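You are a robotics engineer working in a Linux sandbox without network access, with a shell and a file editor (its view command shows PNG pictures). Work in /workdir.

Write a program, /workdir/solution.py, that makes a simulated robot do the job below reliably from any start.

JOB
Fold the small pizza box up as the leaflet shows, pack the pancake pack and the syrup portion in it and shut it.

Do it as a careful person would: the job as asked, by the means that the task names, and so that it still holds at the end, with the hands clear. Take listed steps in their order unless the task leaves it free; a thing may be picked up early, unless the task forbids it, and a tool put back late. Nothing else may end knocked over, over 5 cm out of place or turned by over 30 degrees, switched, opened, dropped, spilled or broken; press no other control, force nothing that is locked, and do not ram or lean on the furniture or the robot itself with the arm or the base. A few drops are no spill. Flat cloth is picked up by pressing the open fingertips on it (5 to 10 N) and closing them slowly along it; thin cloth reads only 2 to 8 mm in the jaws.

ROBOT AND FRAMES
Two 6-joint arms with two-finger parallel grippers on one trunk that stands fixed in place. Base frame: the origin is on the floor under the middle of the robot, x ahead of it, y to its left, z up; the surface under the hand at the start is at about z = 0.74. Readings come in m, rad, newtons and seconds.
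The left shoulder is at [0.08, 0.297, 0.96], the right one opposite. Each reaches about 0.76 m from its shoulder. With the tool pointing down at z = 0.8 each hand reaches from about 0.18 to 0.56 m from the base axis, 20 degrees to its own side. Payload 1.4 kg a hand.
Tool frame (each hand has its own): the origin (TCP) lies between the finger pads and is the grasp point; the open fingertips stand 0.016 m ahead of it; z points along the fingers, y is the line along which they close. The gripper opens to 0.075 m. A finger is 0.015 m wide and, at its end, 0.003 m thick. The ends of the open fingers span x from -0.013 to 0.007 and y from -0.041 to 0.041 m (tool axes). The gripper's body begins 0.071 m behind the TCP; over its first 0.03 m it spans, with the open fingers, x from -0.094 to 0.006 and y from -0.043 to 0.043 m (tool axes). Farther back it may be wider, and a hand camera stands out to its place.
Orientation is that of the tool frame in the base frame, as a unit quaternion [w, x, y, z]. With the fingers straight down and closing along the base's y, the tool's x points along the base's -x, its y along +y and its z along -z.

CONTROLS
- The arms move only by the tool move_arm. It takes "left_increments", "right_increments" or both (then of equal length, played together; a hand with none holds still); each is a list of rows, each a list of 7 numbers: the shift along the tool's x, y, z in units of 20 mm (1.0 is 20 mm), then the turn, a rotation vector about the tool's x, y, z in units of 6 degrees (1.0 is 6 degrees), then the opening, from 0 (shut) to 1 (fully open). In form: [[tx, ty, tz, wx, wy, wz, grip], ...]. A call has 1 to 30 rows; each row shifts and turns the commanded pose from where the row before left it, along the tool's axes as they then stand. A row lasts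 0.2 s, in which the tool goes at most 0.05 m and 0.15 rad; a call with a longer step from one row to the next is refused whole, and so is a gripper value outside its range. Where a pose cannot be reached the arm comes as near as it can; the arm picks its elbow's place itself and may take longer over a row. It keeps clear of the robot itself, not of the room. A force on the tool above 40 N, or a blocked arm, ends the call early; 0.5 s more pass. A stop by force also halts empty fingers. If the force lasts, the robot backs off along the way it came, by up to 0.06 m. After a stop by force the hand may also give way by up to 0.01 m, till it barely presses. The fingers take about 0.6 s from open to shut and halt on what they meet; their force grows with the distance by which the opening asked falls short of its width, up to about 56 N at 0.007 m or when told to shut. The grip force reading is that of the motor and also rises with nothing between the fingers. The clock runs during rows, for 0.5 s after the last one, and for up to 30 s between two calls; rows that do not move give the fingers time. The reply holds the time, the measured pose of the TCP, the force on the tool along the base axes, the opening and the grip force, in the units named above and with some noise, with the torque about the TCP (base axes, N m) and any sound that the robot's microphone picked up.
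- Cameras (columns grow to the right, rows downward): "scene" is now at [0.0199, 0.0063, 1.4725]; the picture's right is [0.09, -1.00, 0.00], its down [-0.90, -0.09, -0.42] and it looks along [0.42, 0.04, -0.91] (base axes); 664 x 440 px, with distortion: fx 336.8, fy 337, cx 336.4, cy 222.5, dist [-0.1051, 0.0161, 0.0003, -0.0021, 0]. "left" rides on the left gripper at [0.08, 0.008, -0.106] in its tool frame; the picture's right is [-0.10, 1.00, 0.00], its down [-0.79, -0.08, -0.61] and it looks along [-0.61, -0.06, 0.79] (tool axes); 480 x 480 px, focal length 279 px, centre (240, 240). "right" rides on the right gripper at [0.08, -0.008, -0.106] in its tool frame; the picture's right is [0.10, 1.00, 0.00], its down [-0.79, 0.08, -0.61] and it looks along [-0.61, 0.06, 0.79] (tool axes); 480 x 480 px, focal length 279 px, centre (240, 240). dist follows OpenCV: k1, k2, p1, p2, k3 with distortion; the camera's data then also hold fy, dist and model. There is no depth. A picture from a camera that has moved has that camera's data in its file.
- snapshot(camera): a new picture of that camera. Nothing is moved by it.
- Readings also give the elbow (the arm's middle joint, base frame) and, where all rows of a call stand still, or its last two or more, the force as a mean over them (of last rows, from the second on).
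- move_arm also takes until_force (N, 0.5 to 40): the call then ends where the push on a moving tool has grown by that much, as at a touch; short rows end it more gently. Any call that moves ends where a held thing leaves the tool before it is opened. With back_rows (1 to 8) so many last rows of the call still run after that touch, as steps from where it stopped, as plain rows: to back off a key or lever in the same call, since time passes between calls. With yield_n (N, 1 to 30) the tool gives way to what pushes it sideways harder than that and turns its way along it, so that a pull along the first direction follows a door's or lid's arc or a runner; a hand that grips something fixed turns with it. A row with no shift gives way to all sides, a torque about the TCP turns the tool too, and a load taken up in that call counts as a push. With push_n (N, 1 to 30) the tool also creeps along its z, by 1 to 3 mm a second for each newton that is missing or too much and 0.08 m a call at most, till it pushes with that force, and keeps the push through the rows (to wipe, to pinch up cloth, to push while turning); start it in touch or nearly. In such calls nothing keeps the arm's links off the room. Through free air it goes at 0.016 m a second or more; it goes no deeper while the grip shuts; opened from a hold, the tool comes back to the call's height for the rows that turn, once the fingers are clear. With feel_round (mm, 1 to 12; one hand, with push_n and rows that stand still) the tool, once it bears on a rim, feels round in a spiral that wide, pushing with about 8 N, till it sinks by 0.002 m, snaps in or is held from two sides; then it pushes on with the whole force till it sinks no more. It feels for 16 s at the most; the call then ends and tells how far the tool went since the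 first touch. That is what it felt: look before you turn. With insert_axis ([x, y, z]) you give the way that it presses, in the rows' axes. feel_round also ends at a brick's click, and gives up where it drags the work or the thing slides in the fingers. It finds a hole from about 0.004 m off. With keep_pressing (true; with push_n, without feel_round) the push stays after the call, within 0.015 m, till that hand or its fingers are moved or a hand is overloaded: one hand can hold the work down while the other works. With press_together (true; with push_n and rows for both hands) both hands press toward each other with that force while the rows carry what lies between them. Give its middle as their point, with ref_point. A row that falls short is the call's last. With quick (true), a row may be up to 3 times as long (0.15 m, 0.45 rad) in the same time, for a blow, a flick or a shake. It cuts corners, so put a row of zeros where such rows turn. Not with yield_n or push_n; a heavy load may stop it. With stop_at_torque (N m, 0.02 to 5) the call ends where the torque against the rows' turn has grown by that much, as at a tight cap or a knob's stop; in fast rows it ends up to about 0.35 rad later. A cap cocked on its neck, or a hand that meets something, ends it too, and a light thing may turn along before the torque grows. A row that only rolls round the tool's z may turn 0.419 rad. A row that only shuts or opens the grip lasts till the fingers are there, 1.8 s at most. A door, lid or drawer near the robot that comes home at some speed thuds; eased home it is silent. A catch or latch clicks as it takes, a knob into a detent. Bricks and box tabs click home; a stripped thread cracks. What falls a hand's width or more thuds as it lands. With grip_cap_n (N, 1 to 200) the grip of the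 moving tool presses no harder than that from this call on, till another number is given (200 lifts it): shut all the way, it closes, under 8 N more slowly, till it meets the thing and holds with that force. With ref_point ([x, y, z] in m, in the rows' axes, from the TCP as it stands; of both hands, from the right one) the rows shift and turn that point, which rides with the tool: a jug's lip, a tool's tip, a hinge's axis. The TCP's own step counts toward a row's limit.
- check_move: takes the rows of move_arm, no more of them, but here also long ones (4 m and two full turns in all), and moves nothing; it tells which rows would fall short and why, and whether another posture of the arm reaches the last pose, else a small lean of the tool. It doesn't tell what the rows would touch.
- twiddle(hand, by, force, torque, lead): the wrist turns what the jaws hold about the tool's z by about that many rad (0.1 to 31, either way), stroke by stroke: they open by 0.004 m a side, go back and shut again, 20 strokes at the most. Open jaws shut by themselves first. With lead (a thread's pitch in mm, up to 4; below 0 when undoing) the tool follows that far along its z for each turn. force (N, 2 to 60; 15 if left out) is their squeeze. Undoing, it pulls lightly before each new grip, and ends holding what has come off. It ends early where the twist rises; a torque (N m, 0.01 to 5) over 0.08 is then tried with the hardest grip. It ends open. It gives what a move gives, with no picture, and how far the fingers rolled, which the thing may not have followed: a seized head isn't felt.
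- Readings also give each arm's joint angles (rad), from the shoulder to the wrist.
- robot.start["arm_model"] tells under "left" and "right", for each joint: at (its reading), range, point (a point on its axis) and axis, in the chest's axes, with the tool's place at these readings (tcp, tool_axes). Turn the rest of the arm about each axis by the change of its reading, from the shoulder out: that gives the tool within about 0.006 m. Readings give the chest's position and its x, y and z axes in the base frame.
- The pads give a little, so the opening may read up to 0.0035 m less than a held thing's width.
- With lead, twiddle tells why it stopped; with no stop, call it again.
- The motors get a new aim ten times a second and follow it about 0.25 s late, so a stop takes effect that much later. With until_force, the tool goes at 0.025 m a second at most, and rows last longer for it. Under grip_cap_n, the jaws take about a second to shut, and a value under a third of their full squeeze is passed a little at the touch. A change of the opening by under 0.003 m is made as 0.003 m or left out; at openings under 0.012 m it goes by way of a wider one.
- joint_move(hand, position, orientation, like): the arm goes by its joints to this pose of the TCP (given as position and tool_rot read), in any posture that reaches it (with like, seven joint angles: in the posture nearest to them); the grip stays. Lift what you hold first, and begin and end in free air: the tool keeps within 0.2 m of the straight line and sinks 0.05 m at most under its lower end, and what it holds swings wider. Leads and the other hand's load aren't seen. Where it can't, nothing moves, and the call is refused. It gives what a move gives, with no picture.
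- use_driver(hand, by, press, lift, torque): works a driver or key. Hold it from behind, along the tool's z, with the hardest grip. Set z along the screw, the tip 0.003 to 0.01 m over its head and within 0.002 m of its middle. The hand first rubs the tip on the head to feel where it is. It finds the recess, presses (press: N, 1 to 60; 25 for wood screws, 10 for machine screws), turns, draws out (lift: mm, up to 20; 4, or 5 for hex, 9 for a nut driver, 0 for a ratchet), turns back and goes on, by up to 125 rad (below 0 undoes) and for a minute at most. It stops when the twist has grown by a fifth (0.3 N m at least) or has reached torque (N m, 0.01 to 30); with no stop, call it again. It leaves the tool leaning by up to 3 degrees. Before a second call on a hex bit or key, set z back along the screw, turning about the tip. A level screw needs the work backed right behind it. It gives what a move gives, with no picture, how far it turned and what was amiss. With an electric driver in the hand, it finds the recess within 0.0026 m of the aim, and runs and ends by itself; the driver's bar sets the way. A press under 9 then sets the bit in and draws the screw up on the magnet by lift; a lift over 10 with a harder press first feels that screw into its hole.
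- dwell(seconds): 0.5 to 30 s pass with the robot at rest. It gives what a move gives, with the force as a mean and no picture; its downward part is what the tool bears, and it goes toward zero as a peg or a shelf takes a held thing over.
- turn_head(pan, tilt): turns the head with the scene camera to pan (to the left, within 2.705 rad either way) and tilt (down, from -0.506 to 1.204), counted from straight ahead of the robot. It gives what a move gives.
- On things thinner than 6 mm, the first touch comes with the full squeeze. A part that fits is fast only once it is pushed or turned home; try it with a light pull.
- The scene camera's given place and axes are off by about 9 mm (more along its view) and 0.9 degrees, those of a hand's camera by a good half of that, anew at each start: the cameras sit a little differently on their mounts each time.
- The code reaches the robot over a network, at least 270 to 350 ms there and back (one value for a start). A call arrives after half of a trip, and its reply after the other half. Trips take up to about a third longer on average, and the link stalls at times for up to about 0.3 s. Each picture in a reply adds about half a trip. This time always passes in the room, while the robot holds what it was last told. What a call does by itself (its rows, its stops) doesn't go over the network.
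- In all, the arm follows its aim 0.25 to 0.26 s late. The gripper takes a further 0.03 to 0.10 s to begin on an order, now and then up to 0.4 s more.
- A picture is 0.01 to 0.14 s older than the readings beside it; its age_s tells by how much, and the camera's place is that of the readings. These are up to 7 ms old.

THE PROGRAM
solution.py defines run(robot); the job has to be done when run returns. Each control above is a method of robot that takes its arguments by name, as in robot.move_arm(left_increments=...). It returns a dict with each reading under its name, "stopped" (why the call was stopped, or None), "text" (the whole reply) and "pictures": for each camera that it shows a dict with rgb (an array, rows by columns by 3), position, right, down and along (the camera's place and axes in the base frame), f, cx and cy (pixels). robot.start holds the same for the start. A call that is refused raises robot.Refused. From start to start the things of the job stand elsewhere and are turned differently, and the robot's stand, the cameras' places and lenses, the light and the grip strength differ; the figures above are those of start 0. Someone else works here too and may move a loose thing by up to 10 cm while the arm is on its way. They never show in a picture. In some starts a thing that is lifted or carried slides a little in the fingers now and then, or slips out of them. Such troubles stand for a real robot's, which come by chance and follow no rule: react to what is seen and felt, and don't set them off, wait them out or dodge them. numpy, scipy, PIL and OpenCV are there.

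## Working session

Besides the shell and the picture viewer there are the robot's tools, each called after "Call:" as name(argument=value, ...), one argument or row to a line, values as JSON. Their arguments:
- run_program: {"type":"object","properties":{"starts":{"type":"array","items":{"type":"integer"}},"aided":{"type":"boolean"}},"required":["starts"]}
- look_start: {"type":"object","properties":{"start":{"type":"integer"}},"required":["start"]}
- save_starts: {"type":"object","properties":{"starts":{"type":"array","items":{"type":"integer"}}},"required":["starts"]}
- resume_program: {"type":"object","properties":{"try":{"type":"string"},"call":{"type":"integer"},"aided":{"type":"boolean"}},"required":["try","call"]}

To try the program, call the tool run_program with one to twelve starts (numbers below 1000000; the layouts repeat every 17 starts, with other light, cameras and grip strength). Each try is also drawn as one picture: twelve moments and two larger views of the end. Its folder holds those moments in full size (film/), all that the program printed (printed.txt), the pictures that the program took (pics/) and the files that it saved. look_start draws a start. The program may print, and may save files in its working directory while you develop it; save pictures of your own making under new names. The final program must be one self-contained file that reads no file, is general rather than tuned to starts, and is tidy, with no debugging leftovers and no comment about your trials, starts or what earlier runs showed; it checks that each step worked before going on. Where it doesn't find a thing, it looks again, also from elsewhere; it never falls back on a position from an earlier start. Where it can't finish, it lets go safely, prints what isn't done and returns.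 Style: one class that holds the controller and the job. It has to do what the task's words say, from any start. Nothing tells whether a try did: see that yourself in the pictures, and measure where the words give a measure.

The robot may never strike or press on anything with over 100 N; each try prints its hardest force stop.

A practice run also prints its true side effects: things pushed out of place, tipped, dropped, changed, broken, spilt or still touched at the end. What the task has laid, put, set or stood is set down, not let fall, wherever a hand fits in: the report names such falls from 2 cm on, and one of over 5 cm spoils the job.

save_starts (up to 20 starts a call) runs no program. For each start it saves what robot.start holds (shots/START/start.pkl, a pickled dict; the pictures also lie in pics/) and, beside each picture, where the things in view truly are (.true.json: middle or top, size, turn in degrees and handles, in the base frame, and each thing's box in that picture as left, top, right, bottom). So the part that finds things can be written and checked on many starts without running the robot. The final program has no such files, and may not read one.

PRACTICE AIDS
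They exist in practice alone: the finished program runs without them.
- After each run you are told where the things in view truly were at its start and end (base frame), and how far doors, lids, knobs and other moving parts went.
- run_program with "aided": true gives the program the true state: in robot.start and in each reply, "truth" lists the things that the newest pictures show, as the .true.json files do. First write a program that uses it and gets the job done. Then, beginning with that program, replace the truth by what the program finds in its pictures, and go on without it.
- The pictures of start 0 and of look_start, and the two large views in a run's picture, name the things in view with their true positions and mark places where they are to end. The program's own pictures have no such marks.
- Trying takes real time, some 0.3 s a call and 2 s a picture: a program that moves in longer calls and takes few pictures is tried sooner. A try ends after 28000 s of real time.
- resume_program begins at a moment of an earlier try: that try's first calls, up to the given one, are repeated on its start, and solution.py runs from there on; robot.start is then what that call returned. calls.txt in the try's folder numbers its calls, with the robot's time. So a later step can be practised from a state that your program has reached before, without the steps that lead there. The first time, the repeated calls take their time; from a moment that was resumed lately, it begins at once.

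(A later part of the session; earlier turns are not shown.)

Call:
run_program(
  starts=[15,11,2,3],
  aided=true,
)

```text
start 15: the program ran to its end; ended at 1045 s after 396 calls; force stops 0; side effects: none; picture: runs/108_start15/film.png
truly, at the start (base frame, m): small pizza box middle [0.366, 0.077, 0.741], turned -177.0 degrees; pancake pack middle [0.451, 0.386, 0.751], turned 76.0 degrees; small pizza box inside top [0.366, 0.075, 0.743], turned -177.0 degrees; syrup portion middle [0.339, -0.407, 0.749], turned 131.0 degrees; small pizza box lid flap middle [0.384, -0.244, 0.741], turned to 0.0 degrees (shut 90.0, open 0.0); small pizza box right lid wing middle [0.282, -0.151, 0.741], turned to 0.0 degrees (shut 90.0, open 0.0); small pizza box inner wall middle [0.356, 0.246, 0.741], turned to -0.0 degrees (shut 90.0, open 0.0); small pizza box wall top middle [0.358, 0.218, 0.741], turned to -0.0 degrees (shut 90.0, open 0.0); small pizza box lid middle [0.378, -0.142, 0.741], turned to 0.0 degrees (shut 90.0, open 0.0); small pizza box right front ear middle [0.252, 0.183, 0.741], turned to -0.0 degrees (shut 90.0, open 0.0); small pizza box front wall middle [0.359, 0.189, 0.741], turned to -0.0 degrees (shut 90.0, open 0.0); small pizza box left lid wing middle [0.475, -0.14, 0.741], turned to 0.0 degrees (shut 90.0, open 0.0)
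truly, at the end (base frame, m): small pizza box middle [0.189, 0.413, 0.068], turned 115.0 degrees; syrup portion middle [0.339, -0.407, 0.749], turned 131.0 degrees
truly, parts that move: small pizza box lid flap turns from 90 (shut) to 0 (open) degrees: 0 at the start, -2 to 54.1 on the way, 19.7 at the end; small pizza box right lid wing turns from 90 (shut) to 0 (open) degrees: 0 at the start, 0 to 0.9 on the way, 0.8 at the end; small pizza box inner wall turns from 90 (shut) to 0 (open) degrees: -0 at the start, -0 to 112.7 on the way, 96.7 at the end; small pizza box wall top turns from 90 (shut) to 0 (open) degrees: -0 at the start, -0.2 to 87.8 on the way, 82.4 at the end; small pizza box lid turns from 90 (shut) to 0 (open) degrees: 0 at the start, -0.9 to 38.9 on the way, 4.5 at the end; small pizza box right front ear turns from 90 (shut) to 0 (open) degrees: -0 at the start, -2.6 to 95.7 on the way, 89.6 at the end; small pizza box front wall turns from 90 (shut) to 0 (open) degrees: -0 at the start, -1 to 90.5 on the way, 89.5 at the end; small pizza box left lid wing turns from 90 (shut) to 0 (open) degrees: 0 at the start, 0 to 0.4 on the way, 0.4 at the end
raising the back wall: there is no room
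raising the back wall: there is no room

start 11: the program ran to its end; ended at 1087 s after 418 calls; force stops 0; side effects: none; picture: runs/108_start11/film.png
truly, at the start (base frame, m): small pizza box middle [0.362, -0.01, 0.741], turned 14.0 degrees; pancake pack middle [0.491, 0.346, 0.751], turned 150.0 degrees; small pizza box inside top [0.361, -0.008, 0.743], turned 14.0 degrees; syrup portion middle [0.427, -0.378, 0.749], turned 17.0 degrees; small pizza box inner wall middle [0.404, -0.174, 0.741], turned to -0.0 degrees (shut 90.0, open 0.0); small pizza box lid middle [0.307, 0.202, 0.741], turned to 0.0 degrees (shut 90.0, open 0.0); small pizza box wall top middle [0.397, -0.147, 0.741], turned to -0.0 degrees (shut 90.0, open 0.0); small pizza box right lid wing middle [0.4, 0.23, 0.741], turned to 0.0 degrees (shut 90.0, open 0.0); small pizza box left front ear middle [0.286, -0.145, 0.741], turned to -0.0 degrees (shut 90.0, open 0.0); small pizza box front wall middle [0.39, -0.119, 0.741], turned to -0.0 degrees (shut 90.0, open 0.0); small pizza box back wall middle [0.334, 0.099, 0.741], turned to -0.0 degrees (shut 90.0, open 0.0); small pizza box right back ear middle [0.438, 0.125, 0.741], turned to 0.0 degrees (shut 90.0, open 0.0); small pizza box left lid wing middle [0.213, 0.182, 0.741], turned to 0.0 degrees (shut 90.0, open 0.0); small pizza box lid flap middle [0.282, 0.302, 0.741], turned to 0.0 degrees (shut 90.0, open 0.0); small pizza box left back ear middle [0.23, 0.072, 0.741], turned to 0.0 degrees (shut 90.0, open 0.0); small pizza box right front ear middle [0.493, -0.092, 0.741], turned to -0.0 degrees (shut 90.0, open 0.0)
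truly, at the end (base frame, m): small pizza box lid flap middle [0.35, 0.057, 0.943], turned to 42.4 degrees (shut 90.0, open 0.0); small pizza box lid middle [0.346, 0.066, 0.846], turned to 61.0 degrees (shut 90.0, open 0.0); small pizza box right lid wing middle [0.434, 0.086, 0.85], turned to 54.2 degrees (shut 90.0, open 0.0)
truly, parts that move: small pizza box inner wall turns from 90 (shut) to 0 (open) degrees: -0 at the start, -0 to 111.6 on the way, 98.5 at the end; small pizza box lid turns from 90 (shut) to 0 (open) degrees: 0 at the start, -0.2 to 111.7 on the way, 61 at the end; small pizza box wall top turns from 90 (shut) to 0 (open) degrees: -0 at the start, -0.2 to 89.8 on the way, 80.6 at the end; small pizza box right lid wing turns from 90 (shut) to 0 (open) degrees: 0 at the start, 0 to 116.2 on the way, 54.2 at the end; small pizza box left front ear turns from 90 (shut) to 0 (open) degrees: -0 at the start, -2.6 to 113.7 on the way, 89.6 at the end; small pizza box front wall turns from 90 (shut) to 0 (open) degrees: -0 at the start, -0.7 to 90.5 on the way, 89.5 at the end; small pizza box back wall turns from 90 (shut) to 0 (open) degrees: -0 at the start, -0.8 to 59.3 on the way, 26.8 at the end; small pizza box right back ear turns from 90 (shut) to 0 (open) degrees: 0 at the start, -4 to 140.6 on the way, 85.2 at the end

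start 2: the program ran to its end; ended at 1479 s after 536 calls; force stops 1, the hardest at 40 N; side effects: pb syrup on the floor; picture: runs/108_start2/film.png
truly, at the start (base frame, m): small pizza box middle [0.497, 0.111, 0.741], turned -168.0 degrees; pancake pack middle [0.481, 0.466, 0.751], turned -114.0 degrees; small pizza box inside top [0.497, 0.109, 0.743], turned -168.0 degrees; syrup portion middle [0.405, -0.284, 0.749], turned -136.0 degrees; small pizza box right front ear middle [0.369, 0.199, 0.741], turned to -0.0 degrees (shut 90.0, open 0.0); small pizza box wall top middle [0.468, 0.249, 0.741], turned to -0.0 degrees (shut 90.0, open 0.0); small pizza box inner wall middle [0.462, 0.277, 0.741], turned to -0.0 degrees (shut 90.0, open 0.0); small pizza box front wall middle [0.474, 0.221, 0.741], turned to -0.0 degrees (shut 90.0, open 0.0); small pizza box right side middle [0.392, 0.089, 0.741], turned to -0.0 degrees (shut 90.0, open 0.0); small pizza box left front ear middle [0.579, 0.243, 0.741], turned to -0.0 degrees (shut 90.0, open 0.0); small pizza box right back ear middle [0.415, -0.02, 0.741], turned to 0.0 degrees (shut 90.0, open 0.0); small pizza box left side middle [0.602, 0.132, 0.741], turned to -0.0 degrees (shut 90.0, open 0.0); small pizza box back wall middle [0.519, 0.001, 0.741], turned to -0.0 degrees (shut 90.0, open 0.0); small pizza box lid flap middle [0.562, -0.204, 0.741], turned to 0.0 degrees (shut 90.0, open 0.0); small pizza box right lid wing middle [0.447, -0.127, 0.741], turned to 0.0 degrees (shut 90.0, open 0.0); small pizza box left back ear middle [0.624, 0.023, 0.741], turned to 0.0 degrees (shut 90.0, open 0.0)
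truly, at the end (base frame, m): small pizza box middle [0.406, 0.276, 0.741], turned 176.0 degrees; small pizza box left side middle [0.501, 0.269, 0.763], turned to 58.4 degrees (shut 90.0, open 0.0); small pizza box back wall middle [0.398, 0.165, 0.748], turned to 13.9 degrees (shut 90.0, open 0.0); small pizza box left back ear middle [0.47, 0.183, 0.778], turned to 79.3 degrees (shut 90.0, open 0.0); small pizza box lid middle [0.39, 0.066, 0.785], turned to 8.7 degrees (shut 90.0, open 0.0); small pizza box lid flap middle [0.383, -0.026, 0.829], turned to 12.9 degrees (shut 90.0, open 0.0)
truly, parts that move: small pizza box right front ear turns from 90 (shut) to 0 (open) degrees: -0 at the start, -3.3 to 135.7 on the way, 72 at the end; small pizza box wall top turns from 90 (shut) to 0 (open) degrees: -0 at the start, -0.3 to 81.2 on the way, 45.7 at the end; small pizza box inner wall turns from 90 (shut) to 0 (open) degrees: -0 at the start, -0 to 112.2 on the way, 66.2 at the end; small pizza box front wall turns from 90 (shut) to 0 (open) degrees: -0 at the start, -1.5 to 90.4 on the way, 15.4 at the end; small pizza box right side turns from 90 (shut) to 0 (open) degrees: -0 at the start, -0 to 137.8 on the way, 57.9 at the end; small pizza box left front ear turns from 90 (shut) to 0 (open) degrees: -0 at the start, -2.9 to 135.7 on the way, 73.6 at the end; small pizza box right back ear turns from 90 (shut) to 0 (open) degrees: 0 at the start, -3.3 to 123.7 on the way, 70.2 at the end; small pizza box left side turns from 90 (shut) to 0 (open) degrees: -0 at the start, -0 to 137.4 on the way, 58.4 at the end
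folding the first side up: a hand was stopped
raising the back wall: the card is not in the jaws
raising the back wall: the card is not in the jaws
raising the back wall: the card is not in the jaws
raising the back wall: the card is not in the jaws
folding the first wing: the card is not in the jaws
folding the first wing: the card is not in the jaws
folding the first wing: the card is not in the jaws
folding the first wing: the card is not in the jaws

start 3: the program ran to its end; ended at 1485 s after 566 calls; force stops 0; side effects: none; picture: runs/108_start3/film.png
truly, at the start (base frame, m): small pizza box middle [0.497, 0.045, 0.741], turned -149.0 degrees; pancake pack middle [0.475, 0.456, 0.751], turned 162.0 degrees; small pizza box inside top [0.498, 0.043, 0.743], turned -149.0 degrees; syrup portion middle [0.409, -0.278, 0.749], turned 78.0 degrees; small pizza box right side middle [0.405, -0.011, 0.741], turned to -0.0 degrees (shut 90.0, open 0.0); small pizza box right back ear middle [0.463, -0.106, 0.741], turned to 0.0 degrees (shut 90.0, open 0.0); small pizza box right front ear middle [0.347, 0.085, 0.741], turned to -0.0 degrees (shut 90.0, open 0.0); small pizza box right lid wing middle [0.529, -0.196, 0.741], turned to 0.0 degrees (shut 90.0, open 0.0); small pizza box back wall middle [0.555, -0.052, 0.741], turned to -0.0 degrees (shut 90.0, open 0.0); small pizza box front wall middle [0.439, 0.141, 0.741], turned to -0.0 degrees (shut 90.0, open 0.0); small pizza box wall top middle [0.424, 0.165, 0.741], turned to -0.0 degrees (shut 90.0, open 0.0); small pizza box lid middle [0.61, -0.143, 0.741], turned to 0.0 degrees (shut 90.0, open 0.0); small pizza box inner wall middle [0.409, 0.19, 0.741], turned to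 -0.0 degrees (shut 90.0, open 0.0); small pizza box left side middle [0.588, 0.1, 0.741], turned to -0.0 degrees (shut 90.0, open 0.0); small pizza box left back ear middle [0.646, 0.004, 0.741], turned to 0.0 degrees (shut 90.0, open 0.0); small pizza box left front ear middle [0.53, 0.196, 0.741], turned to -0.0 degrees (shut 90.0, open 0.0)
truly, at the end (base frame, m): small pizza box middle [0.613, 0.202, 0.741], turned 167.0 degrees; pancake pack middle [0.628, 0.177, 0.754], turned -104.0 degrees; small pizza box inside top [0.613, 0.2, 0.743], turned 167.0 degrees; syrup portion middle [0.569, 0.192, 0.752], turned 53.0 degrees; small pizza box right side middle [0.533, 0.221, 0.767], turned to 88.7 degrees (shut 90.0, open 0.0); small pizza box wall top middle [0.632, 0.283, 0.793], turned to 81.4 degrees (shut 90.0, open 0.0); small pizza box front wall middle [0.633, 0.286, 0.767], turned to 89.5 degrees (shut 90.0, open 0.0); small pizza box inner wall middle [0.631, 0.279, 0.768], turned to 97.7 degrees (shut 90.0, open 0.0)
truly, parts that move: small pizza box right side turns from 90 (shut) to 0 (open) degrees: -0 at the start, -0 to 137.2 on the way, 88.7 at the end; small pizza box right back ear turns from 90 (shut) to 0 (open) degrees: 0 at the start, -2.8 to 139.3 on the way, 85.8 at the end; small pizza box right front ear turns from 90 (shut) to 0 (open) degrees: -0 at the start, -2.7 to 96.5 on the way, 89.6 at the end; small pizza box right lid wing turns from 90 (shut) to 0 (open) degrees: 0 at the start, 0 to 121.7 on the way, 59.3 at the end; small pizza box back wall turns from 90 (shut) to 0 (open) degrees: -0 at the start, -1.3 to 90.5 on the way, 47.7 at the end; small pizza box front wall turns from 90 (shut) to 0 (open) degrees: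 -0 at the start, -1 to 90.5 on the way, 89.5 at the end; small pizza box wall top turns from 90 (shut) to 0 (open) degrees: -0 at the start, -0.2 to 90.4 on the way, 81.4 at the end; small pizza box lid turns from 90 (shut) to 0 (open) degrees: 0 at the start, -0.7 to 64.4 on the way, 25.9 at the end
raising the front wall: an edge won't rise
steering the flap in: there is no room
steering the flap in: there is no room
steering the flap in: there is no room
```

```bash
cd /workdir; grep -E "==|MISHAP|UNFIN|Error|END|see\[|place|gauge" runs/108_start15/out.txt | sed -E 's/ +/ /g' | cut -c1-190
```

```text
gauge [7 -2 0] chi2 0.8 19
 # == folding the first side up 43
 # place -19 -> -2 cost 2 [-3 -3 0]
 see[52] box[325 27] y-176 sh0.98 ERR MOVED32
 # place -7 -> -1 cost 1 [-1 -1 0]
 see[60] box[314 15] y-176 sh0.87 ERR MOVED16
 # place -3 -> 2 cost 3 [-1 -1 0]
 see[66] box[302 3] y-176 sh0.82 ERR MOVED14
 see[75] box[292 0] y-173 LS10 sh0.84 
 see[81] box[288 -1] y-173 LS26 sh0.83 
 see[90] box[284 0] y-172 LS72 sh0.81 
 # == folding the second side up 90
 # place -58 -> 20 cost 8 [4 2 1]
 see[99] box[360 47] y-164 LS71 sh1.00 
 see[107] box[363 48] y-164 RS22 LS71 sh1.00 
 see[113] box[361 48] y-164 RS72 LS70 sh0.99 
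 # == folding the front ears in 113
 # place 5 -> 20 cost 1 [ 2 -2 0]
 see[123] box[403 0] y-163 RS71 LS70 sh0.98 
 see[131] box[403 0] y-163 RS71 LS70 sh1.00 ERR pan24
 see[137] box[403 0] y-163 RS72 LS70 RF41 sh0.99 ERR pan28
 see[141] box[403 0] y-163 RS72 LS70 RF41 sh1.00 ERR pan28
 see[148] box[403 0] y-163 RS72 LS72 RF41 LF68 sh1.00 ERR pan28
 see[158] box[403 0] y-163 RS72 LS72 RF68 LF68 sh0.99 
 # == folding the back ears in 159
 # place -201 -> 20 cost 3 [ 1 -1 -6]
 see[168] box[422 -25] y149 RS72 LS72 RF68 LF68 sh1.00 
 see[183] box[425 -26] y150 RS63 LS72 RF68 LF68 RB51 sh0.99 
 see[194] box[425 -26] y150 RS63 LS72 RF68 LF68 RB51 LB68 sh0.98 
 see[204] box[425 -27] y151 RS64 LS72 RF68 LF68 RB68 LB68 sh0.98 
 # == raising the front wall 205
 see[214] box[422 -29] y151 RS64 LS72 RF67 LF68 RB68 LB68 IW19 sh0.95 
 see[223] box[423 -29] y151 RS64 LS72 RF67 LF68 RB68 LB62 IW19 sh0.95 ERR LB+5
 see[230] box[423 -28] y151 RS64 LS66 RF68 LF68 RB68 LB60 FW42 IW24 sh0.94 
 # == locking the front wall 230
 see[247] box[435 -27] y151 RS88 LS90 RF90 LF90 RB68 LB60 FW90 WT68 IW112 sh0.98 ERR MOVED12
 # place -95 -> 15 cost 2 [-3 0 1]
 see[251] box[394 -36] y161 t3 z0.746 RS88 LS88 RF90 LF90 RB68 LB60 FW90 WT67 IW112 sh0.80 ERR RS-8 MOVED23
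 # place -26 -> 14 cost 4 [ 0 -1 -1]
 # place 10 -> 20 cost 3 [0 4 2]
 see[314] box[390 44] y170 RS89 LS89 RF90 LF90 RB68 LB60 FW90 WT83 IW96 sh1.00 
 see[322] box[390 44] y170 RS89 LS89 RF90 LF90 RB68 LB60 FW89 WT88 IW91 sh0.99 ERR RF-6
 # == raising the back wall 322
 # place 3 -> 20 cost 0 [0 0 1]
 see[326] box[390 44] y170 RS89 LS89 RF90 LF90 RB68 LB60 FW89 WT88 IW91 sh1.00 ERR RF-6
 see[331] box[385 45] y178 RS89 LS89 RF90 LF90 RB68 LB60 FW89 WT88 IW91 sh1.00 ERR RF-6
 see[334] box[385 45] y178 RS89 LS89 RF90 LF90 RB68 LB60 FW89 WT88 IW91 sh1.00 ERR RF-5
 see[339] box[392 48] y176 RS89 LS89 RF90 LF90 RB68 LB60 FW89 WT88 IW91 FL19 sh1.00 
 see[346] box[390 60] y178 RS89 LS89 RF90 LF90 RB68 LB60 FW89 WT88 IW91 FL53 sh0.99 ERR IW+7
 see[353] box[392 71] y178 t3 z0.745 RS89 LS89 RF90 LF90 RB84 LB80 FW89 WT88 IW92 BW15 LID20 FL11 sh0.93 ERR LF-6 IW+6 BW+10 LID-8
 see[359] box[394 76] y178 RS89 LS89 RF90 LF90 RB84 LB80 FW90 WT84 IW97 BW12 LID24 sh1.00 ERR RF-5 LF-6
 see[364] box[394 75] y178 t10 z0.757 RS89 LS89 RF90 LF90 RB84 LB80 FW90 WT82 IW97 BW10 LID18 sh0.91 ERR RB-5 BW-10 d[-5 0] y-1.4
 see[369] box[399 76] y177 t6 z0.75 RS89 LS89 RF90 LF90 RB83 LB79 FW90 WT82 IW97 BW10 LID11 FL20 sh0.98 ERR RB-5 BW-9 d[-3 0] y-0.9
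 # place 11 -> 20 cost 1 [-1 -1 0]
 see[372] box[53 168] y-98 t28 z0.639 RS89 LS89 RF90 LF90 RB83 LB79 FW90 WT82 IW97 BW8 LID4 FL20 sh0.12 ERR RB-5 LB-7 IW+9 BW-8 LID+11 d[-12 207] y-105.5 MOVED161
 # MISHAP there is no room
 see[377] box[189 413] y115 t169 z0.068 RS89 LS89 RF90 LF90 RB83 LB79 FW90 WT82 IW97 BW8 LID4 FL20 sh0.47 ERR d[-108 136] y-25.5 MOVED182
 # MISHAP there is no room
 see[382] box[189 413] y115 t169 z0.068 RS89 LS89 RF90 LF90 RB83 LB79 FW90 WT82 IW97 BW8 LID4 FL20 sh0.54 ERR d[-114 139] y-25.8
 # == creasing the lid 382
 # == folding the first wing 382
UNFINISHED the way is blocked
END robot 1024 s, real 990 s, cpu 188 s, calls 389
```

```bash
cd /workdir; sed -n '/== locking/,$p' runs/108_start15/out.txt | sed -E 's/ (RS|LS|RF|LF)-?[0-9]+//g; s/ +/ /g' | cut -c1-200 | head -90
```

```text
 # == locking the front wall 230
hold[235] r[-81 52 32] e[1 2 0] F[0 -1 -11] w2/58 | box[423 -27] y151 RB68 LB60 FW38 IW24 
push[240] l[78 -64 63] e[7 4 -3] F[-1 2 -1] w75/0 | box[423 -27] y151 RB68 LB60 FW90 WT5 IW31 
over[241] l[53 -68 32] e[-8 -14 -2] F[-3 -5 -3] w44/0 r[-3 2 1] | box[431 -24] y148 RB68 LB60 FW88 WT76 IW69 
over[242] l[42 -82 30] e[3 2 0] F[-4 0 -1] w40/0 | box[432 -23] y148 RB68 LB60 FW86 WT68 IW66 
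take[243] l[44 -87 28] e[5 -5 6] F[-2 2 -8] w9/57 | box[432 -27] y150 RB68 LB60 FW90 WT69 IW111 
 see[247] box[435 -27] y151 RB68 LB60 FW90 WT68 IW112 sh0.98 ERR MOVED12
 # place -95 -> 15 cost 2 [-3 0 1]
slide[249] l[38 -77 30] e[-12 0 8] F[2 0 -6] w9/20 | box[394 -36] y161 t3 z0.746 RB68 LB60 FW90 WT67 IW112 
 see[251] box[394 -36] y161 t3 z0.746 RB68 LB60 FW90 WT67 IW112 sh0.80 ERR MOVED23
 # place -26 -> 14 cost 4 [ 0 -1 -1]
slide[252] l[65 -81 29] e[-6 -1 7] F[-1 0 -5] w9/20 | box[388 -56] y154 RB68 LB60 FW90 WT67 IW113 
seat[261] r[-40 -86 55] e[0 1 0] F[-1 -1 -8] | box[387 -57] y154 RB68 LB60 FW90 WT67 IW113 
seat[262] r[-39 -85 54] e[1 2 -1] F[-2 -4 -20] | box[387 -57] y154 RB68 LB60 FW90 WT68 IW112 
ease[263] l[54 -79 29] e[-6 0 7] F[1 -1 -1] w17/0 | box[387 -57] y154 RB68 LB60 FW89 WT80 IW87 
seat[264] r[-41 -84 52] e[-1 3 -3] F[-1 -2 -21] | box[387 -57] y154 RB68 LB60 FW89 WT81 IW86 
nip[265] l[54 -78 28] e[-6 1 6] F[0 1 -2] w16/9 | box[387 -57] y154 RB68 LB60 FW89 WT81 IW86 
ease[266] l[54 -78 28] e[-6 1 6] F[0 0 -3] w16/9 | box[387 -57] y154 RB68 LB60 FW89 WT81 IW86 
seat[267] r[-39 -84 52] e[1 3 -3] F[-1 -2 -24] | box[387 -57] y154 RB68 LB60 FW89 WT81 IW86 
nip[268] l[54 -78 28] e[-6 0 6] F[0 0 -2] w16/9 | box[387 -57] y154 RB68 LB60 FW89 WT81 IW86 
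ease[269] l[54 -78 28] e[-6 0 6] F[0 0 -2] w16/8 | box[387 -57] y154 RB68 LB60 FW89 WT81 IW86 
seat[270] r[-40 -84 52] e[0 3 -3] F[-1 -1 -23] | box[387 -57] y154 RB68 LB60 FW89 WT81 IW86 
nip[271] l[54 -78 28] e[-6 0 6] F[1 -1 -1] w16/9 | box[387 -57] y154 RB68 LB60 FW89 WT81 IW86 
seat[275] r[-50 -68 24] e[5 19 -31] F[-3 -4 -1] r[5 0 0] | box[387 -58] y154 RB68 LB60 FW89 WT71 IW103 
seat[279] r[-33 -67 22] e[7 23 -33] F[-1 0 -1] r[6 -1 0] | box[389 -58] y154 RB68 LB60 FW90 WT70 IW109 
seat[283] r[-42 -95 51] e[-2 -1 -4] F[-1 -2 -7] | box[389 -57] y154 RB68 LB60 FW90 WT69 IW109 
seat[284] r[-43 -93 50] e[-3 1 -5] F[-1 -1 -18] | box[389 -57] y154 RB68 LB60 FW90 WT69 IW109 
ease[285] l[54 -78 28] e[-6 1 6] F[0 1 -2] w17/2 | box[389 -57] y154 t1 z0.742 RB68 LB60 FW89 WT66 IW99 
seat[286] r[-44 -93 50] e[-4 1 -5] F[2 0 -21] | box[389 -57] y154 t1 z0.743 RB68 LB60 FW89 WT66 IW99 
nip[287] l[54 -81 28] e[-6 -2 6] F[1 0 0] w9/7 | box[389 -57] y154 t1 z0.743 RB68 LB60 FW90 WT69 IW111 
ease[288] l[54 -78 28] e[-6 1 6] F[1 0 -1] w17/2 | box[389 -57] y154 t1 z0.743 RB68 LB60 FW89 WT66 IW99 
seat[289] r[-43 -95 49] e[-3 -1 -6] F[0 -2 -24] | box[389 -57] y154 t2 z0.744 RB68 LB60 FW89 WT67 IW100 BW-2 
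nip[290] l[54 -81 27] e[-6 -2 5] F[1 1 -2] w9/20 | box[389 -57] y154 t1 z0.743 RB68 LB60 FW90 WT70 IW110 
ease[291] l[54 -79 27] e[-6 0 5] F[1 0 -2] w17/2 | box[389 -57] y154 t2 z0.744 RB68 LB60 FW89 WT67 IW99 
seat[292] r[-43 -94 49] e[-3 0 -6] F[0 -1 -23] | box[389 -57] y154 t2 z0.744 RB68 LB60 FW89 WT67 IW99 
nip[293] l[54 -81 27] e[-6 -2 5] F[0 1 -1] w9/10 | box[389 -57] y154 t1 z0.743 RB68 LB60 FW90 WT70 IW110 
seat[297] r[-36 -89 55] e[4 5 0] F[-1 -2 -8] | box[389 -57] y154 RB68 LB60 FW90 WT70 IW110 
seat[298] r[-36 -88 53] e[4 6 -2] F[0 -2 -19] | box[389 -57] y154 t1 z0.743 RB68 LB60 FW90 WT75 IW105 
ease[299] l[56 -79 26] e[-4 0 4] F[1 0 1] w17/0 | box[389 -57] y154 t1 z0.742 RB68 LB60 FW90 WT83 IW96 [('heard', 'click, click')] 
seat[300] r[-37 -87 52] e[3 7 -3] F[-2 -2 -21] | box[389 -57] y154 t1 z0.742 RB68 LB60 FW90 WT83 IW96 
 # place 10 -> 20 cost 3 [0 4 2]
drag[310] r[84 11 35] e[2 1 2] F[1 0 -1] w2/58 | box[385 -54] y155 RB68 LB60 FW90 WT83 IW96 
slide[311] r[83 9 35] e[1 -1 2] F[0 -1 -3] w2/58 | box[390 44] y170 t1 z0.742 RB68 LB60 FW90 WT83 IW96 
 see[314] box[390 44] y170 RB68 LB60 FW90 WT83 IW96 sh1.00 
press[319] l[8 -84 48] e[8 -1 -7] F[1 0 -25] | box[390 44] y170 RB68 LB60 FW90 WT86 IW93 
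 see[322] box[390 44] y170 RB68 LB60 FW89 WT88 IW91 sh0.99 ERR
 # == raising the back wall 322
 # place 3 -> 20 cost 0 [0 0 1]
 see[326] box[390 44] y170 RB68 LB60 FW89 WT88 IW91 sh1.00 ERR
drag[327] r[85 9 33] e[2 -1 1] F[1 0 0] w2/58 | box[387 44] y170 t1 z0.744 RB68 LB60 FW89 WT88 IW91 
slide[328] r[89 7 33] e[6 -3 1] F[-1 2 -3] w2/58 | box[382 47] y177 RB68 LB60 FW89 WT88 IW91 
 see[331] box[385 45] y178 RB68 LB60 FW89 WT88 IW91 sh1.00 ERR
 see[334] box[385 45] y178 RB68 LB60 FW89 WT88 IW91 sh1.00 ERR
roll[336] r[1 313 18] e[1 0 -1] F[-2 -3 -18] w38/13 | box[385 43] y178 RB68 LB60 FW89 WT88 IW91 FL54 
 see[339] box[392 48] y176 RB68 LB60 FW89 WT88 IW91 FL19 sh1.00 
take[341] r[-2 311 30] e[-2 -4 5] F[1 1 -6] w2/58 | box[390 60] y178 RB68 LB60 FW89 WT88 IW91 FL52 
 see[346] box[390 60] y178 RB68 LB60 FW89 WT88 IW91 FL53 sh0.99 ERR IW+7
tuck[347] l[4 69 2] e[4 -4 -1] F[1 -1 -15] w68/0 | box[390 60] y178 RB142 LB136 FW89 WT88 IW91 FL53 
first[348] r[2 274 156] e[2 -1 4] F[0 -2 -3] w2/58 | box[390 60] y178 RB142 LB136 FW89 WT88 IW91 BW12 LID33 FL5 
 see[353] box[392 71] y178 t3 z0.745 RB84 LB80 FW89 WT88 IW92 BW15 LID20 FL11 sh0.93 ERR IW+6 BW+10 LID-8
take[354] l[-1 -81 33] e[-1 2 3] F[0 0 1] w9/24 | box[392 69] y178 t1 z0.744 RB84 LB80 FW90 WT87 IW94 BW15 LID20 FL10 
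second[355] r[2 231 193] e[2 -3 0] F[-1 0 0] w2/58 | box[394 76] y178 RB84 LB80 FW90 WT84 IW97 BW15 LID39 FL-2 
 see[359] box[394 76] y178 RB84 LB80 FW90 WT84 IW97 BW12 LID24 sh1.00 ERR
 see[364] box[394 75] y178 t10 z0.757 RB84 LB80 FW90 WT82 IW97 BW10 LID18 sh0.91 ERR RB-5 BW-10 d[-5 0] y-1.4
roll[366] r[4 313 18] e[4 0 -1] F[-1 -1 -17] w38/14 | box[394 68] y178 t19 z0.778 RB83 LB79 FW90 WT82 IW97 BW10 LID9 FL54 
 see[369] box[399 76] y177 t6 z0.75 RB83 LB79 FW90 WT82 IW97 BW10 LID11 FL20 sh0.98 ERR RB-5 BW-9 d[-3 0] y-0.9
 # place 11 -> 20 cost 1 [-1 -1 0]
 see[372] box[53 168] y-98 t28 z0.639 RB83 LB79 FW90 WT82 IW97 BW8 LID4 FL20 sh0.12 ERR RB-5 LB-7 IW+9 BW-8 LID+11 d[-12 207] y-105.5 MOVED161
 # choose -15
 # MISHAP there is no room
[374] r[-82 50 132] e[4 0 -5] F[0 -1 1] w44/0 | box[140 191] y-126 t63 z0.138 RB83 LB79 FW90 WT82 IW97 BW8 LID4 FL20 [('heard', 'thud')] 
 see[377] box[189 413] y115 t169 z0.068 RB83 LB79 FW90 WT82 IW97 BW8 LID4 FL20 sh0.47 ERR d[-108 136] y-25.5 MOVED182
 # choose -487
 # MISHAP there is no room
 tight {'r joints': 1}
 tight {'r joints': 1}
 see[382] box[189 413] y115 t169 z0.068 RB83 LB79 FW90 WT82 IW97 BW8 LID4 FL20 sh0.54 ERR d[-114 139] y-25.8
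 # == creasing the lid 382
 # == folding the first wing 382
 # choose -8
 tight {'l plate': 0}
travel[383] l[13 -91 121] e[13 -8 41] F[0 -1 0] w40/0 r[2 -2 9] | box[189 413] y115 t169 z0.068 RB83 LB79 FW90 WT82 IW97 BW8 LID4 FL20 [('left hand out of reach, a', "row 28 (row 28: the arm would mee
 tight {'l plate': 0}
travel[386] l[1 -83 91] e[1 0 11] F[0 0 0] w40/0 | box[189 413] y115 t169 z0.068 RB83 LB79 FW90 WT82 IW97 BW8 LID4 FL20 [('left hand out of reach, a', "row 5 (row 5: the arm would meet the robot's bod
 tight {'l plate': 0}
travel[389] l[0 -84 90] e[0 -1 10] F[0 1 -1] w40/0 | box[189 413] y115 t169 z0.068 RB83 LB79 FW90 WT82 IW97 BW8 LID4 FL20 [('left hand out of reach, a', "row 4 (row 4: the arm would meet the robot's b
UNFINISHED the way is blocked
END robot 1024 s, real 990 s, cpu 188 s, calls 389
```

```bash
cd /workdir; grep -E "==|MISHAP|UNFIN|Error|END|see\[.*ERR|gauge" runs/108_start11/out.txt | sed -E 's/ +/ /g; s/(see\[[0-9]+\]).* sh/\1 sh/' | sed '/== raising the back/,$d' | cut -c1-150;  sed -n '/== raising the back/,$p' runs/108_start11/out.txt | sed -E 's/ (RS|LS|RF|LF|FW|WT|IW)[-+]?[0-9]+//g; s/ +/ /g' | cut -c1-200 | head -60
```

```text
gauge [-3 5 0] chi2 0.5 18
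 # == folding the first side up 41
 # == folding the second side up 57
 # == folding the front ears in 73
 see[89] sh1.00 ERR syr39
 # == folding the back ears in 108
 # == raising the front wall 154
 see[172] sh0.97 ERR LB+6
 # == locking the front wall 179
 see[200] sh0.87 ERR RS-5 MOVED17
 # == raising the back wall 222
 # place 4 -> 20 cost 1 [ 0 -2 -1]
drag[227] l[82 11 36] e[-1 1 4] F[0 1 -3] w2/54 | box[379 12] y10 LB60 RB68 
slide[228] l[82 11 36] e[0 1 3] F[-1 -1 -2] w2/54 | box[380 -34] y3 LB60 RB68 
 see[231] box[380 -35] y2 LB60 RB68 sh0.99 
roll[236] l[0 313 18] e[0 1 -1] F[0 -4 -15] w38/12 | box[380 -31] y2 LB60 RB68 FL53 
 see[239] box[380 -38] y3 LB60 RB68 FL23 sh1.00 
take[241] l[-1 307 28] e[-1 -6 7] F[-1 0 -7] w2/54 r[3 -1 0] | box[378 -52] y2 LB60 RB68 FL52 
 see[245] box[378 -52] y2 LB60 RB68 FL53 sh0.98 ERR MOVED14
tuck[247] r[3 69 2] e[3 -4 -1] F[0 -1 -15] w68/0 | box[378 -52] y2 LB136 RB139 FL53 
first[248] l[0 271 155] e[0 -1 7] F[1 0 -1] w2/54 | box[378 -53] y2 LB136 RB139 BW13 LID32 FL4 
 see[253] box[379 -62] y2 t3 z0.745 LB80 RB82 BW14 LID23 FL10 sh0.91 ERR BW+11 LID-9
take[254] r[3 -82 29] e[3 1 -1] F[0 1 0] w9/23 | box[379 -60] y2 t1 z0.744 LB80 RB82 BW14 LID23 FL8 
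second[255] l[0 228 192] e[0 -3 3] F[2 0 -1] w2/54 | box[380 -63] y2 t1 z0.743 LB80 RB82 BW14 LID46 FL-5 
 see[259] box[380 -64] y2 LB80 RB82 BW8 LID30 sh0.98 ERR BW+6 LID-7
 see[264] box[380 -65] y2 t6 z0.751 LB80 RB82 BW6 LID17 sh0.95 ERR RW-5 d[-3 1] y-0.9
roll[266] l[0 308 18] e[0 -4 -1] F[0 -2 -15] w38/15 | box[380 -64] y2 t9 z0.757 LB80 RB82 BW6 LID3 FL52 
 see[269] box[380 -66] y3 LB79 RB82 BW6 LID6 FL22 sh0.99 ERR RW-7
take[271] l[3 321 18] e[3 6 -6] F[1 -1 0] w2/54 | box[378 -50] y3 t5 z0.75 LB79 RB81 BW5 LID3 FL56 
 see[275] box[378 -50] y3 t5 z0.75 LB79 RB81 BW5 LID3 FL56 sh0.96 ERR BW-6 d[-4 1] y-0.7 MOVED17
tuck[277] r[4 68 2] e[4 -5 -1] F[1 0 -15] w68/0 | box[378 -50] y3 LB137 RB138 LID3 FL56 
first[278] l[3 268 152] e[3 -7 1] F[2 5 2] w2/54 | box[375 -32] y4 LB141 RB140 BW33 LID12 FL4 
 see[283] box[378 -37] y4 t4 z0.748 LB84 RB84 BW21 LID18 FL6 sh0.81 ERR BW+13 LID-14 RW-5 FL+5
take[284] r[2 -80 30] e[2 3 0] F[0 -1 0] w9/22 | box[378 -35] y4 t3 z0.746 LB84 RB83 BW21 LID18 FL5 
second[285] l[1 228 194] e[1 -5 1] F[0 1 1] w2/54 | box[380 -30] y4 t5 z0.75 LB84 RB84 BW21 LID19 
 see[289] box[380 -39] y4 LB83 RB83 BW20 LID16 sh0.97 ERR
 # == creasing the lid 289
hold[292] r[3 -86 53] e[3 -2 -3] F[1 -1 -15] | box[379 -40] y4 LB83 RB83 BW20 LID16 
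 see[296] box[379 -40] y4 LB83 RB83 BW20 LID16 sh0.96 ERR RW-5
shove[297] l[-1 26 102] e[-1 -3 1] F[-2 -2 0] | box[379 -40] y4 LB87 RB87 BW59 LID88 
 see[302] box[379 -40] y4 LB83 RB83 BW24 LID40 sh0.97 ERR
 # == folding the first wing 302
 see[306] box[379 -40] y4 LB83 RB83 BW24 LID40 sh0.99 ERR
take[307] r[2 -83 29] e[2 0 -1] F[1 0 0] w9/34 | box[379 -41] y4 LB83 RB83 BW24 LID40 
 # place -5 -> 20 cost 0 [0 0 1]
slide[309] r[3 -83 28] e[3 0 -2] F[-1 0 -2] w9/34 | box[379 -41] y12 LB83 RB83 BW23 LID39 
 see[311] box[379 -41] y12 LB83 RB83 BW23 LID39 sh1.00 ERR
 see[316] box[379 -41] y12 LB83 RB83 BW23 LID39 sh0.99 ERR
take[317] l[104 187 126] e[1 -2 1] F[0 0 -1] w2/54 | box[379 -41] y12 LB83 RB83 BW23 LID39 
fold[319] l[80 164 137] e[0 -2 0] F[1 1 -1] w2/54 | box[379 -41] y12 LB83 RB83 BW22 LID40 RW83 
 see[323] box[379 -41] y12 LB83 RB83 BW22 LID40 RW70 sh0.99 ERR
 # == folding the second wing 323
 see[327] box[379 -41] y12 LB83 RB83 BW22 LID40 RW70 sh0.99 ERR
take[328] l[-102 190 127] e[1 0 2] F[-1 -1 0] w2/54 | box[379 -41] y12 LB83 RB83 BW22 LID40 RW70 
fold[330] l[-80 168 138] e[1 1 0] F[0 -2 0] w2/55 | box[378 -41] y12 LB83 RB83 BW22 LID42 LW83 RW69 FL-4 
 see[334] box[378 -41] y12 LB83 RB83 BW22 LID40 LW70 RW69 FL-4 sh0.98 ERR
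 # == folding the flap 334
 # place -45 -> 20 cost 1 [ 1 1 -1]
slide[336] r[1 -82 28] e[2 2 -2] F[-1 1 -2] w9/34 | box[400 -15] y4 LB83 RB83 BW20 LID40 LW70 RW69 FL-4 
 see[338] box[400 -15] y4 LB83 RB83 BW20 LID40 LW70 RW69 FL-4 sh0.97 ERR
 see[341] box[400 -15] y4 LB83 RB83 BW20 LID40 LW70 RW69 FL-4 sh0.99 ERR
take[342] l[1 231 178] e[1 1 1] F[-1 0 0] w2/54 | box[400 -15] y4 LB83 RB83 BW20 LID38 LW70 RW69 
fold[343] l[-1 221 170] e[-1 -1 4] F[1 1 0] w2/54 | box[400 -13] y4 LB83 RB83 BW20 LID39 LW70 RW69 FL64 
 see[347] box[400 -13] y4 LB83 RB83 BW20 LID39 LW70 RW69 FL52 sh1.00 ERR
 # == packing the pancake pack 347
 # place -55 -> 20 cost 1 [ 0 -2 1]
slide[349] r[5 -88 28] e[4 -2 -2] F[0 0 -2] w9/34 | box[399 -67] y12 LB83 RB83 BW16 LID39 LW70 RW69 FL52 
 see[351] box[399 -67] y12 LB83 RB83 BW16 LID39 LW70 RW69 FL52 sh1.00 ERR
 see[355] box[399 -67] y12 LB83 RB83 BW16 LID39 LW70 RW69 FL52 sh0.99 ERR
take[356] l[-170 387 7] e[2 0 1] F[0 -1 -1] w52/6 | box[399 -67] y12 LB83 RB83 BW16 LID39 LW70 RW69 FL52 
```

```bash
cd /workdir; for r in 106_start15 107_start2 107_start3 107_start9 108_start3 108_start2; do echo $r; sed -n '/== raising the back/,/== creasing/p' runs/$r/out.txt | grep -E "^(roll|take|tuck|first|second)" | sed -E 's/ (RS|LS|RF|LF|FW|WT|IW)[-+]?[0-9]+//g; s/ +/ /g' | cut -c1-150 | head -6; done
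```

```text
106_start15
roll[284] r[-2 309 17] e[-2 -5 0] F[-3 -3 -19] w35/11 | box[382 20] y-180 RB68 LB60 FL70 
take[288] r[-2 307 20] e[-2 -5 1] F[0 0 -4] w3/10 | box[375 32] y-178 RB68 LB60 FL52 
tuck[291] l[4 71 2] e[4 -2 -1] F[1 0 -14] w68/0 | box[375 32] y-178 RB141 LB137 FL53 
first[292] r[-1 271 149] e[-1 1 3] F[0 -3 -1] w3/7 | box[375 32] y-178 RB141 LB137 BW32 LID7 FL12 
take[296] l[0 -80 30] e[0 3 0] F[0 1 0] w9/21 | box[374 39] y-178 t2 z0.745 RB83 LB83 BW28 LID6 FL14 
second[297] r[-4 227 192] e[-4 -2 5] F[1 0 0] w3/7 | box[375 44] y-177 RB86 LB86 BW49 LID4 FL4 
107_start2
roll[329] r[1 309 20] e[1 -3 1] F[0 -2 -17] w38/15 | box[421 88] y-167 RB68 LB61 FL54 
take[335] r[-1 310 26] e[-1 -5 3] F[0 0 -6] w2/57 | box[415 97] y-167 RB67 LB61 FL54 
tuck[340] l[2 72 2] e[2 -1 -1] F[-1 1 -14] w68/0 | box[415 97] y-167 RB138 LB135 FL55 
first[341] r[-3 274 158] e[-3 0 7] F[-2 0 0] w2/57 | box[415 96] y-167 RB138 LB136 BW33 LID6 FL10 
take[347] l[0 -80 29] e[0 3 -1] F[0 -1 0] w9/34 | box[411 102] y-167 t2 z0.745 RB83 LB83 BW26 LID6 FL12 
second[348] r[-3 231 200] e[-3 -2 8] F[0 -1 -1] w2/58 | box[410 107] y-167 RB86 LB83 BW26 LID5 FL3 
107_start3
roll[358] r[3 311 18] e[3 -2 -1] F[-3 -2 -16] w38/16 | box[460 60] y-168 RB65 LB62 FL53 
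take[364] r[-2 313 28] e[-2 -2 4] F[1 0 -5] w2/52 | box[457 68] y-167 RB65 LB62 FL55 
tuck[369] l[3 67 2] e[3 -6 -1] F[0 0 -13] w68/0 | box[457 68] y-167 RB144 LB141 FL56 
first[370] r[-1 274 157] e[-1 0 7] F[0 0 0] w2/52 | box[457 68] y-167 RB144 LB141 BW31 LID9 FL10 
take[376] l[1 -83 30] e[1 0 0] F[-1 0 0] w9/27 | box[453 73] y-166 t2 z0.744 RB85 LB83 BW27 LID8 FL12 
second[377] r[-3 229 199] e[-3 -4 7] F[0 0 -2] w2/52 | box[454 78] y-166 RB87 LB83 BW27 LID7 FL4 
107_start9
roll[323] r[1 310 17] e[1 -2 -2] F[-1 -3 -15] w38/15 | box[428 82] y-163 RB65 LB65 FL53 
take[329] r[-3 313 28] e[-3 -1 4] F[0 -1 -6] w2/51 | box[421 92] y-162 RB65 LB65 FL54 
tuck[334] l[3 69 2] e[3 -4 -1] F[-1 0 -15] w67/0 | box[421 92] y-162 RB139 LB138 FL55 
first[335] r[-3 276 158] e[-3 2 8] F[0 -2 -2] w2/51 | box[421 92] y-161 RB138 LB138 BW34 LID6 FL11 
take[341] l[4 -80 29] e[4 3 -1] F[0 0 0] w9/30 | box[416 99] y-161 t2 z0.744 RB84 LB84 BW27 LID4 FL13 
second[342] r[-2 232 199] e[-2 0 7] F[-2 0 0] w2/51 | box[415 105] y-161 RB86 LB86 BW27 LID3 FL5 
108_start3
roll[348] r[1 312 18] e[1 -1 -1] F[0 -3 -16] w38/13 | box[449 75] y-165 RB65 LB65 FL54 
take[353] r[-3 316 20] e[-3 2 -2] F[3 0 -3] w7/12 | box[446 88] y-165 RB65 LB65 FL39 
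tuck[358] l[4 72 2] e[4 -1 -1] F[0 -1 -14] w68/0 | box[445 87] y-165 RB138 LB136 FL40 
first[359] r[-1 272 155] e[-1 -1 6] F[0 -1 -1] w2/52 | box[445 87] y-165 RB138 LB136 BW24 LID19 FL8 
take[365] l[1 -81 31] e[1 2 1] F[1 0 -1] w9/29 | box[444 92] y-164 t1 z0.743 RB81 LB81 BW20 LID17 FL9 
second[366] r[0 229 197] e[0 -3 6] F[-1 1 1] w2/52 | box[445 94] y-164 RB84 LB81 BW20 LID27 
108_start2
roll[345] r[-1 312 20] e[-1 0 1] F[0 -3 -17] w38/13 | box[398 -63] y172 RB67 LB67 FL54 
take[360] r[-2 306 26] e[-2 -7 5] F[1 1 -6] w2/57 | box[404 -22] y171 RB67 LB67 FL54 
tuck[366] l[-2 66 2] e[-2 -7 -1] F[2 1 -15] w68/0 | box[404 -22] y171 RB124 LB138 FL55 
first[367] r[-2 269 153] e[-2 -2 5] F[2 -1 -2] w2/57 | box[403 -22] y171 RB123 LB138 BW15 LID30 FL5 
take[373] l[-2 -82 31] e[-2 1 1] F[-1 0 0] | box[404 -10] y172 t3 z0.746 RB71 LB80 BW16 LID19 FL11 
roll[383] r[-1 311 19] e[-1 -3 1] F[1 0 -18] w38/14 | box[408 29] y171 t11 z0.762 RB70 LB79 BW7 LID4 FL53 
```

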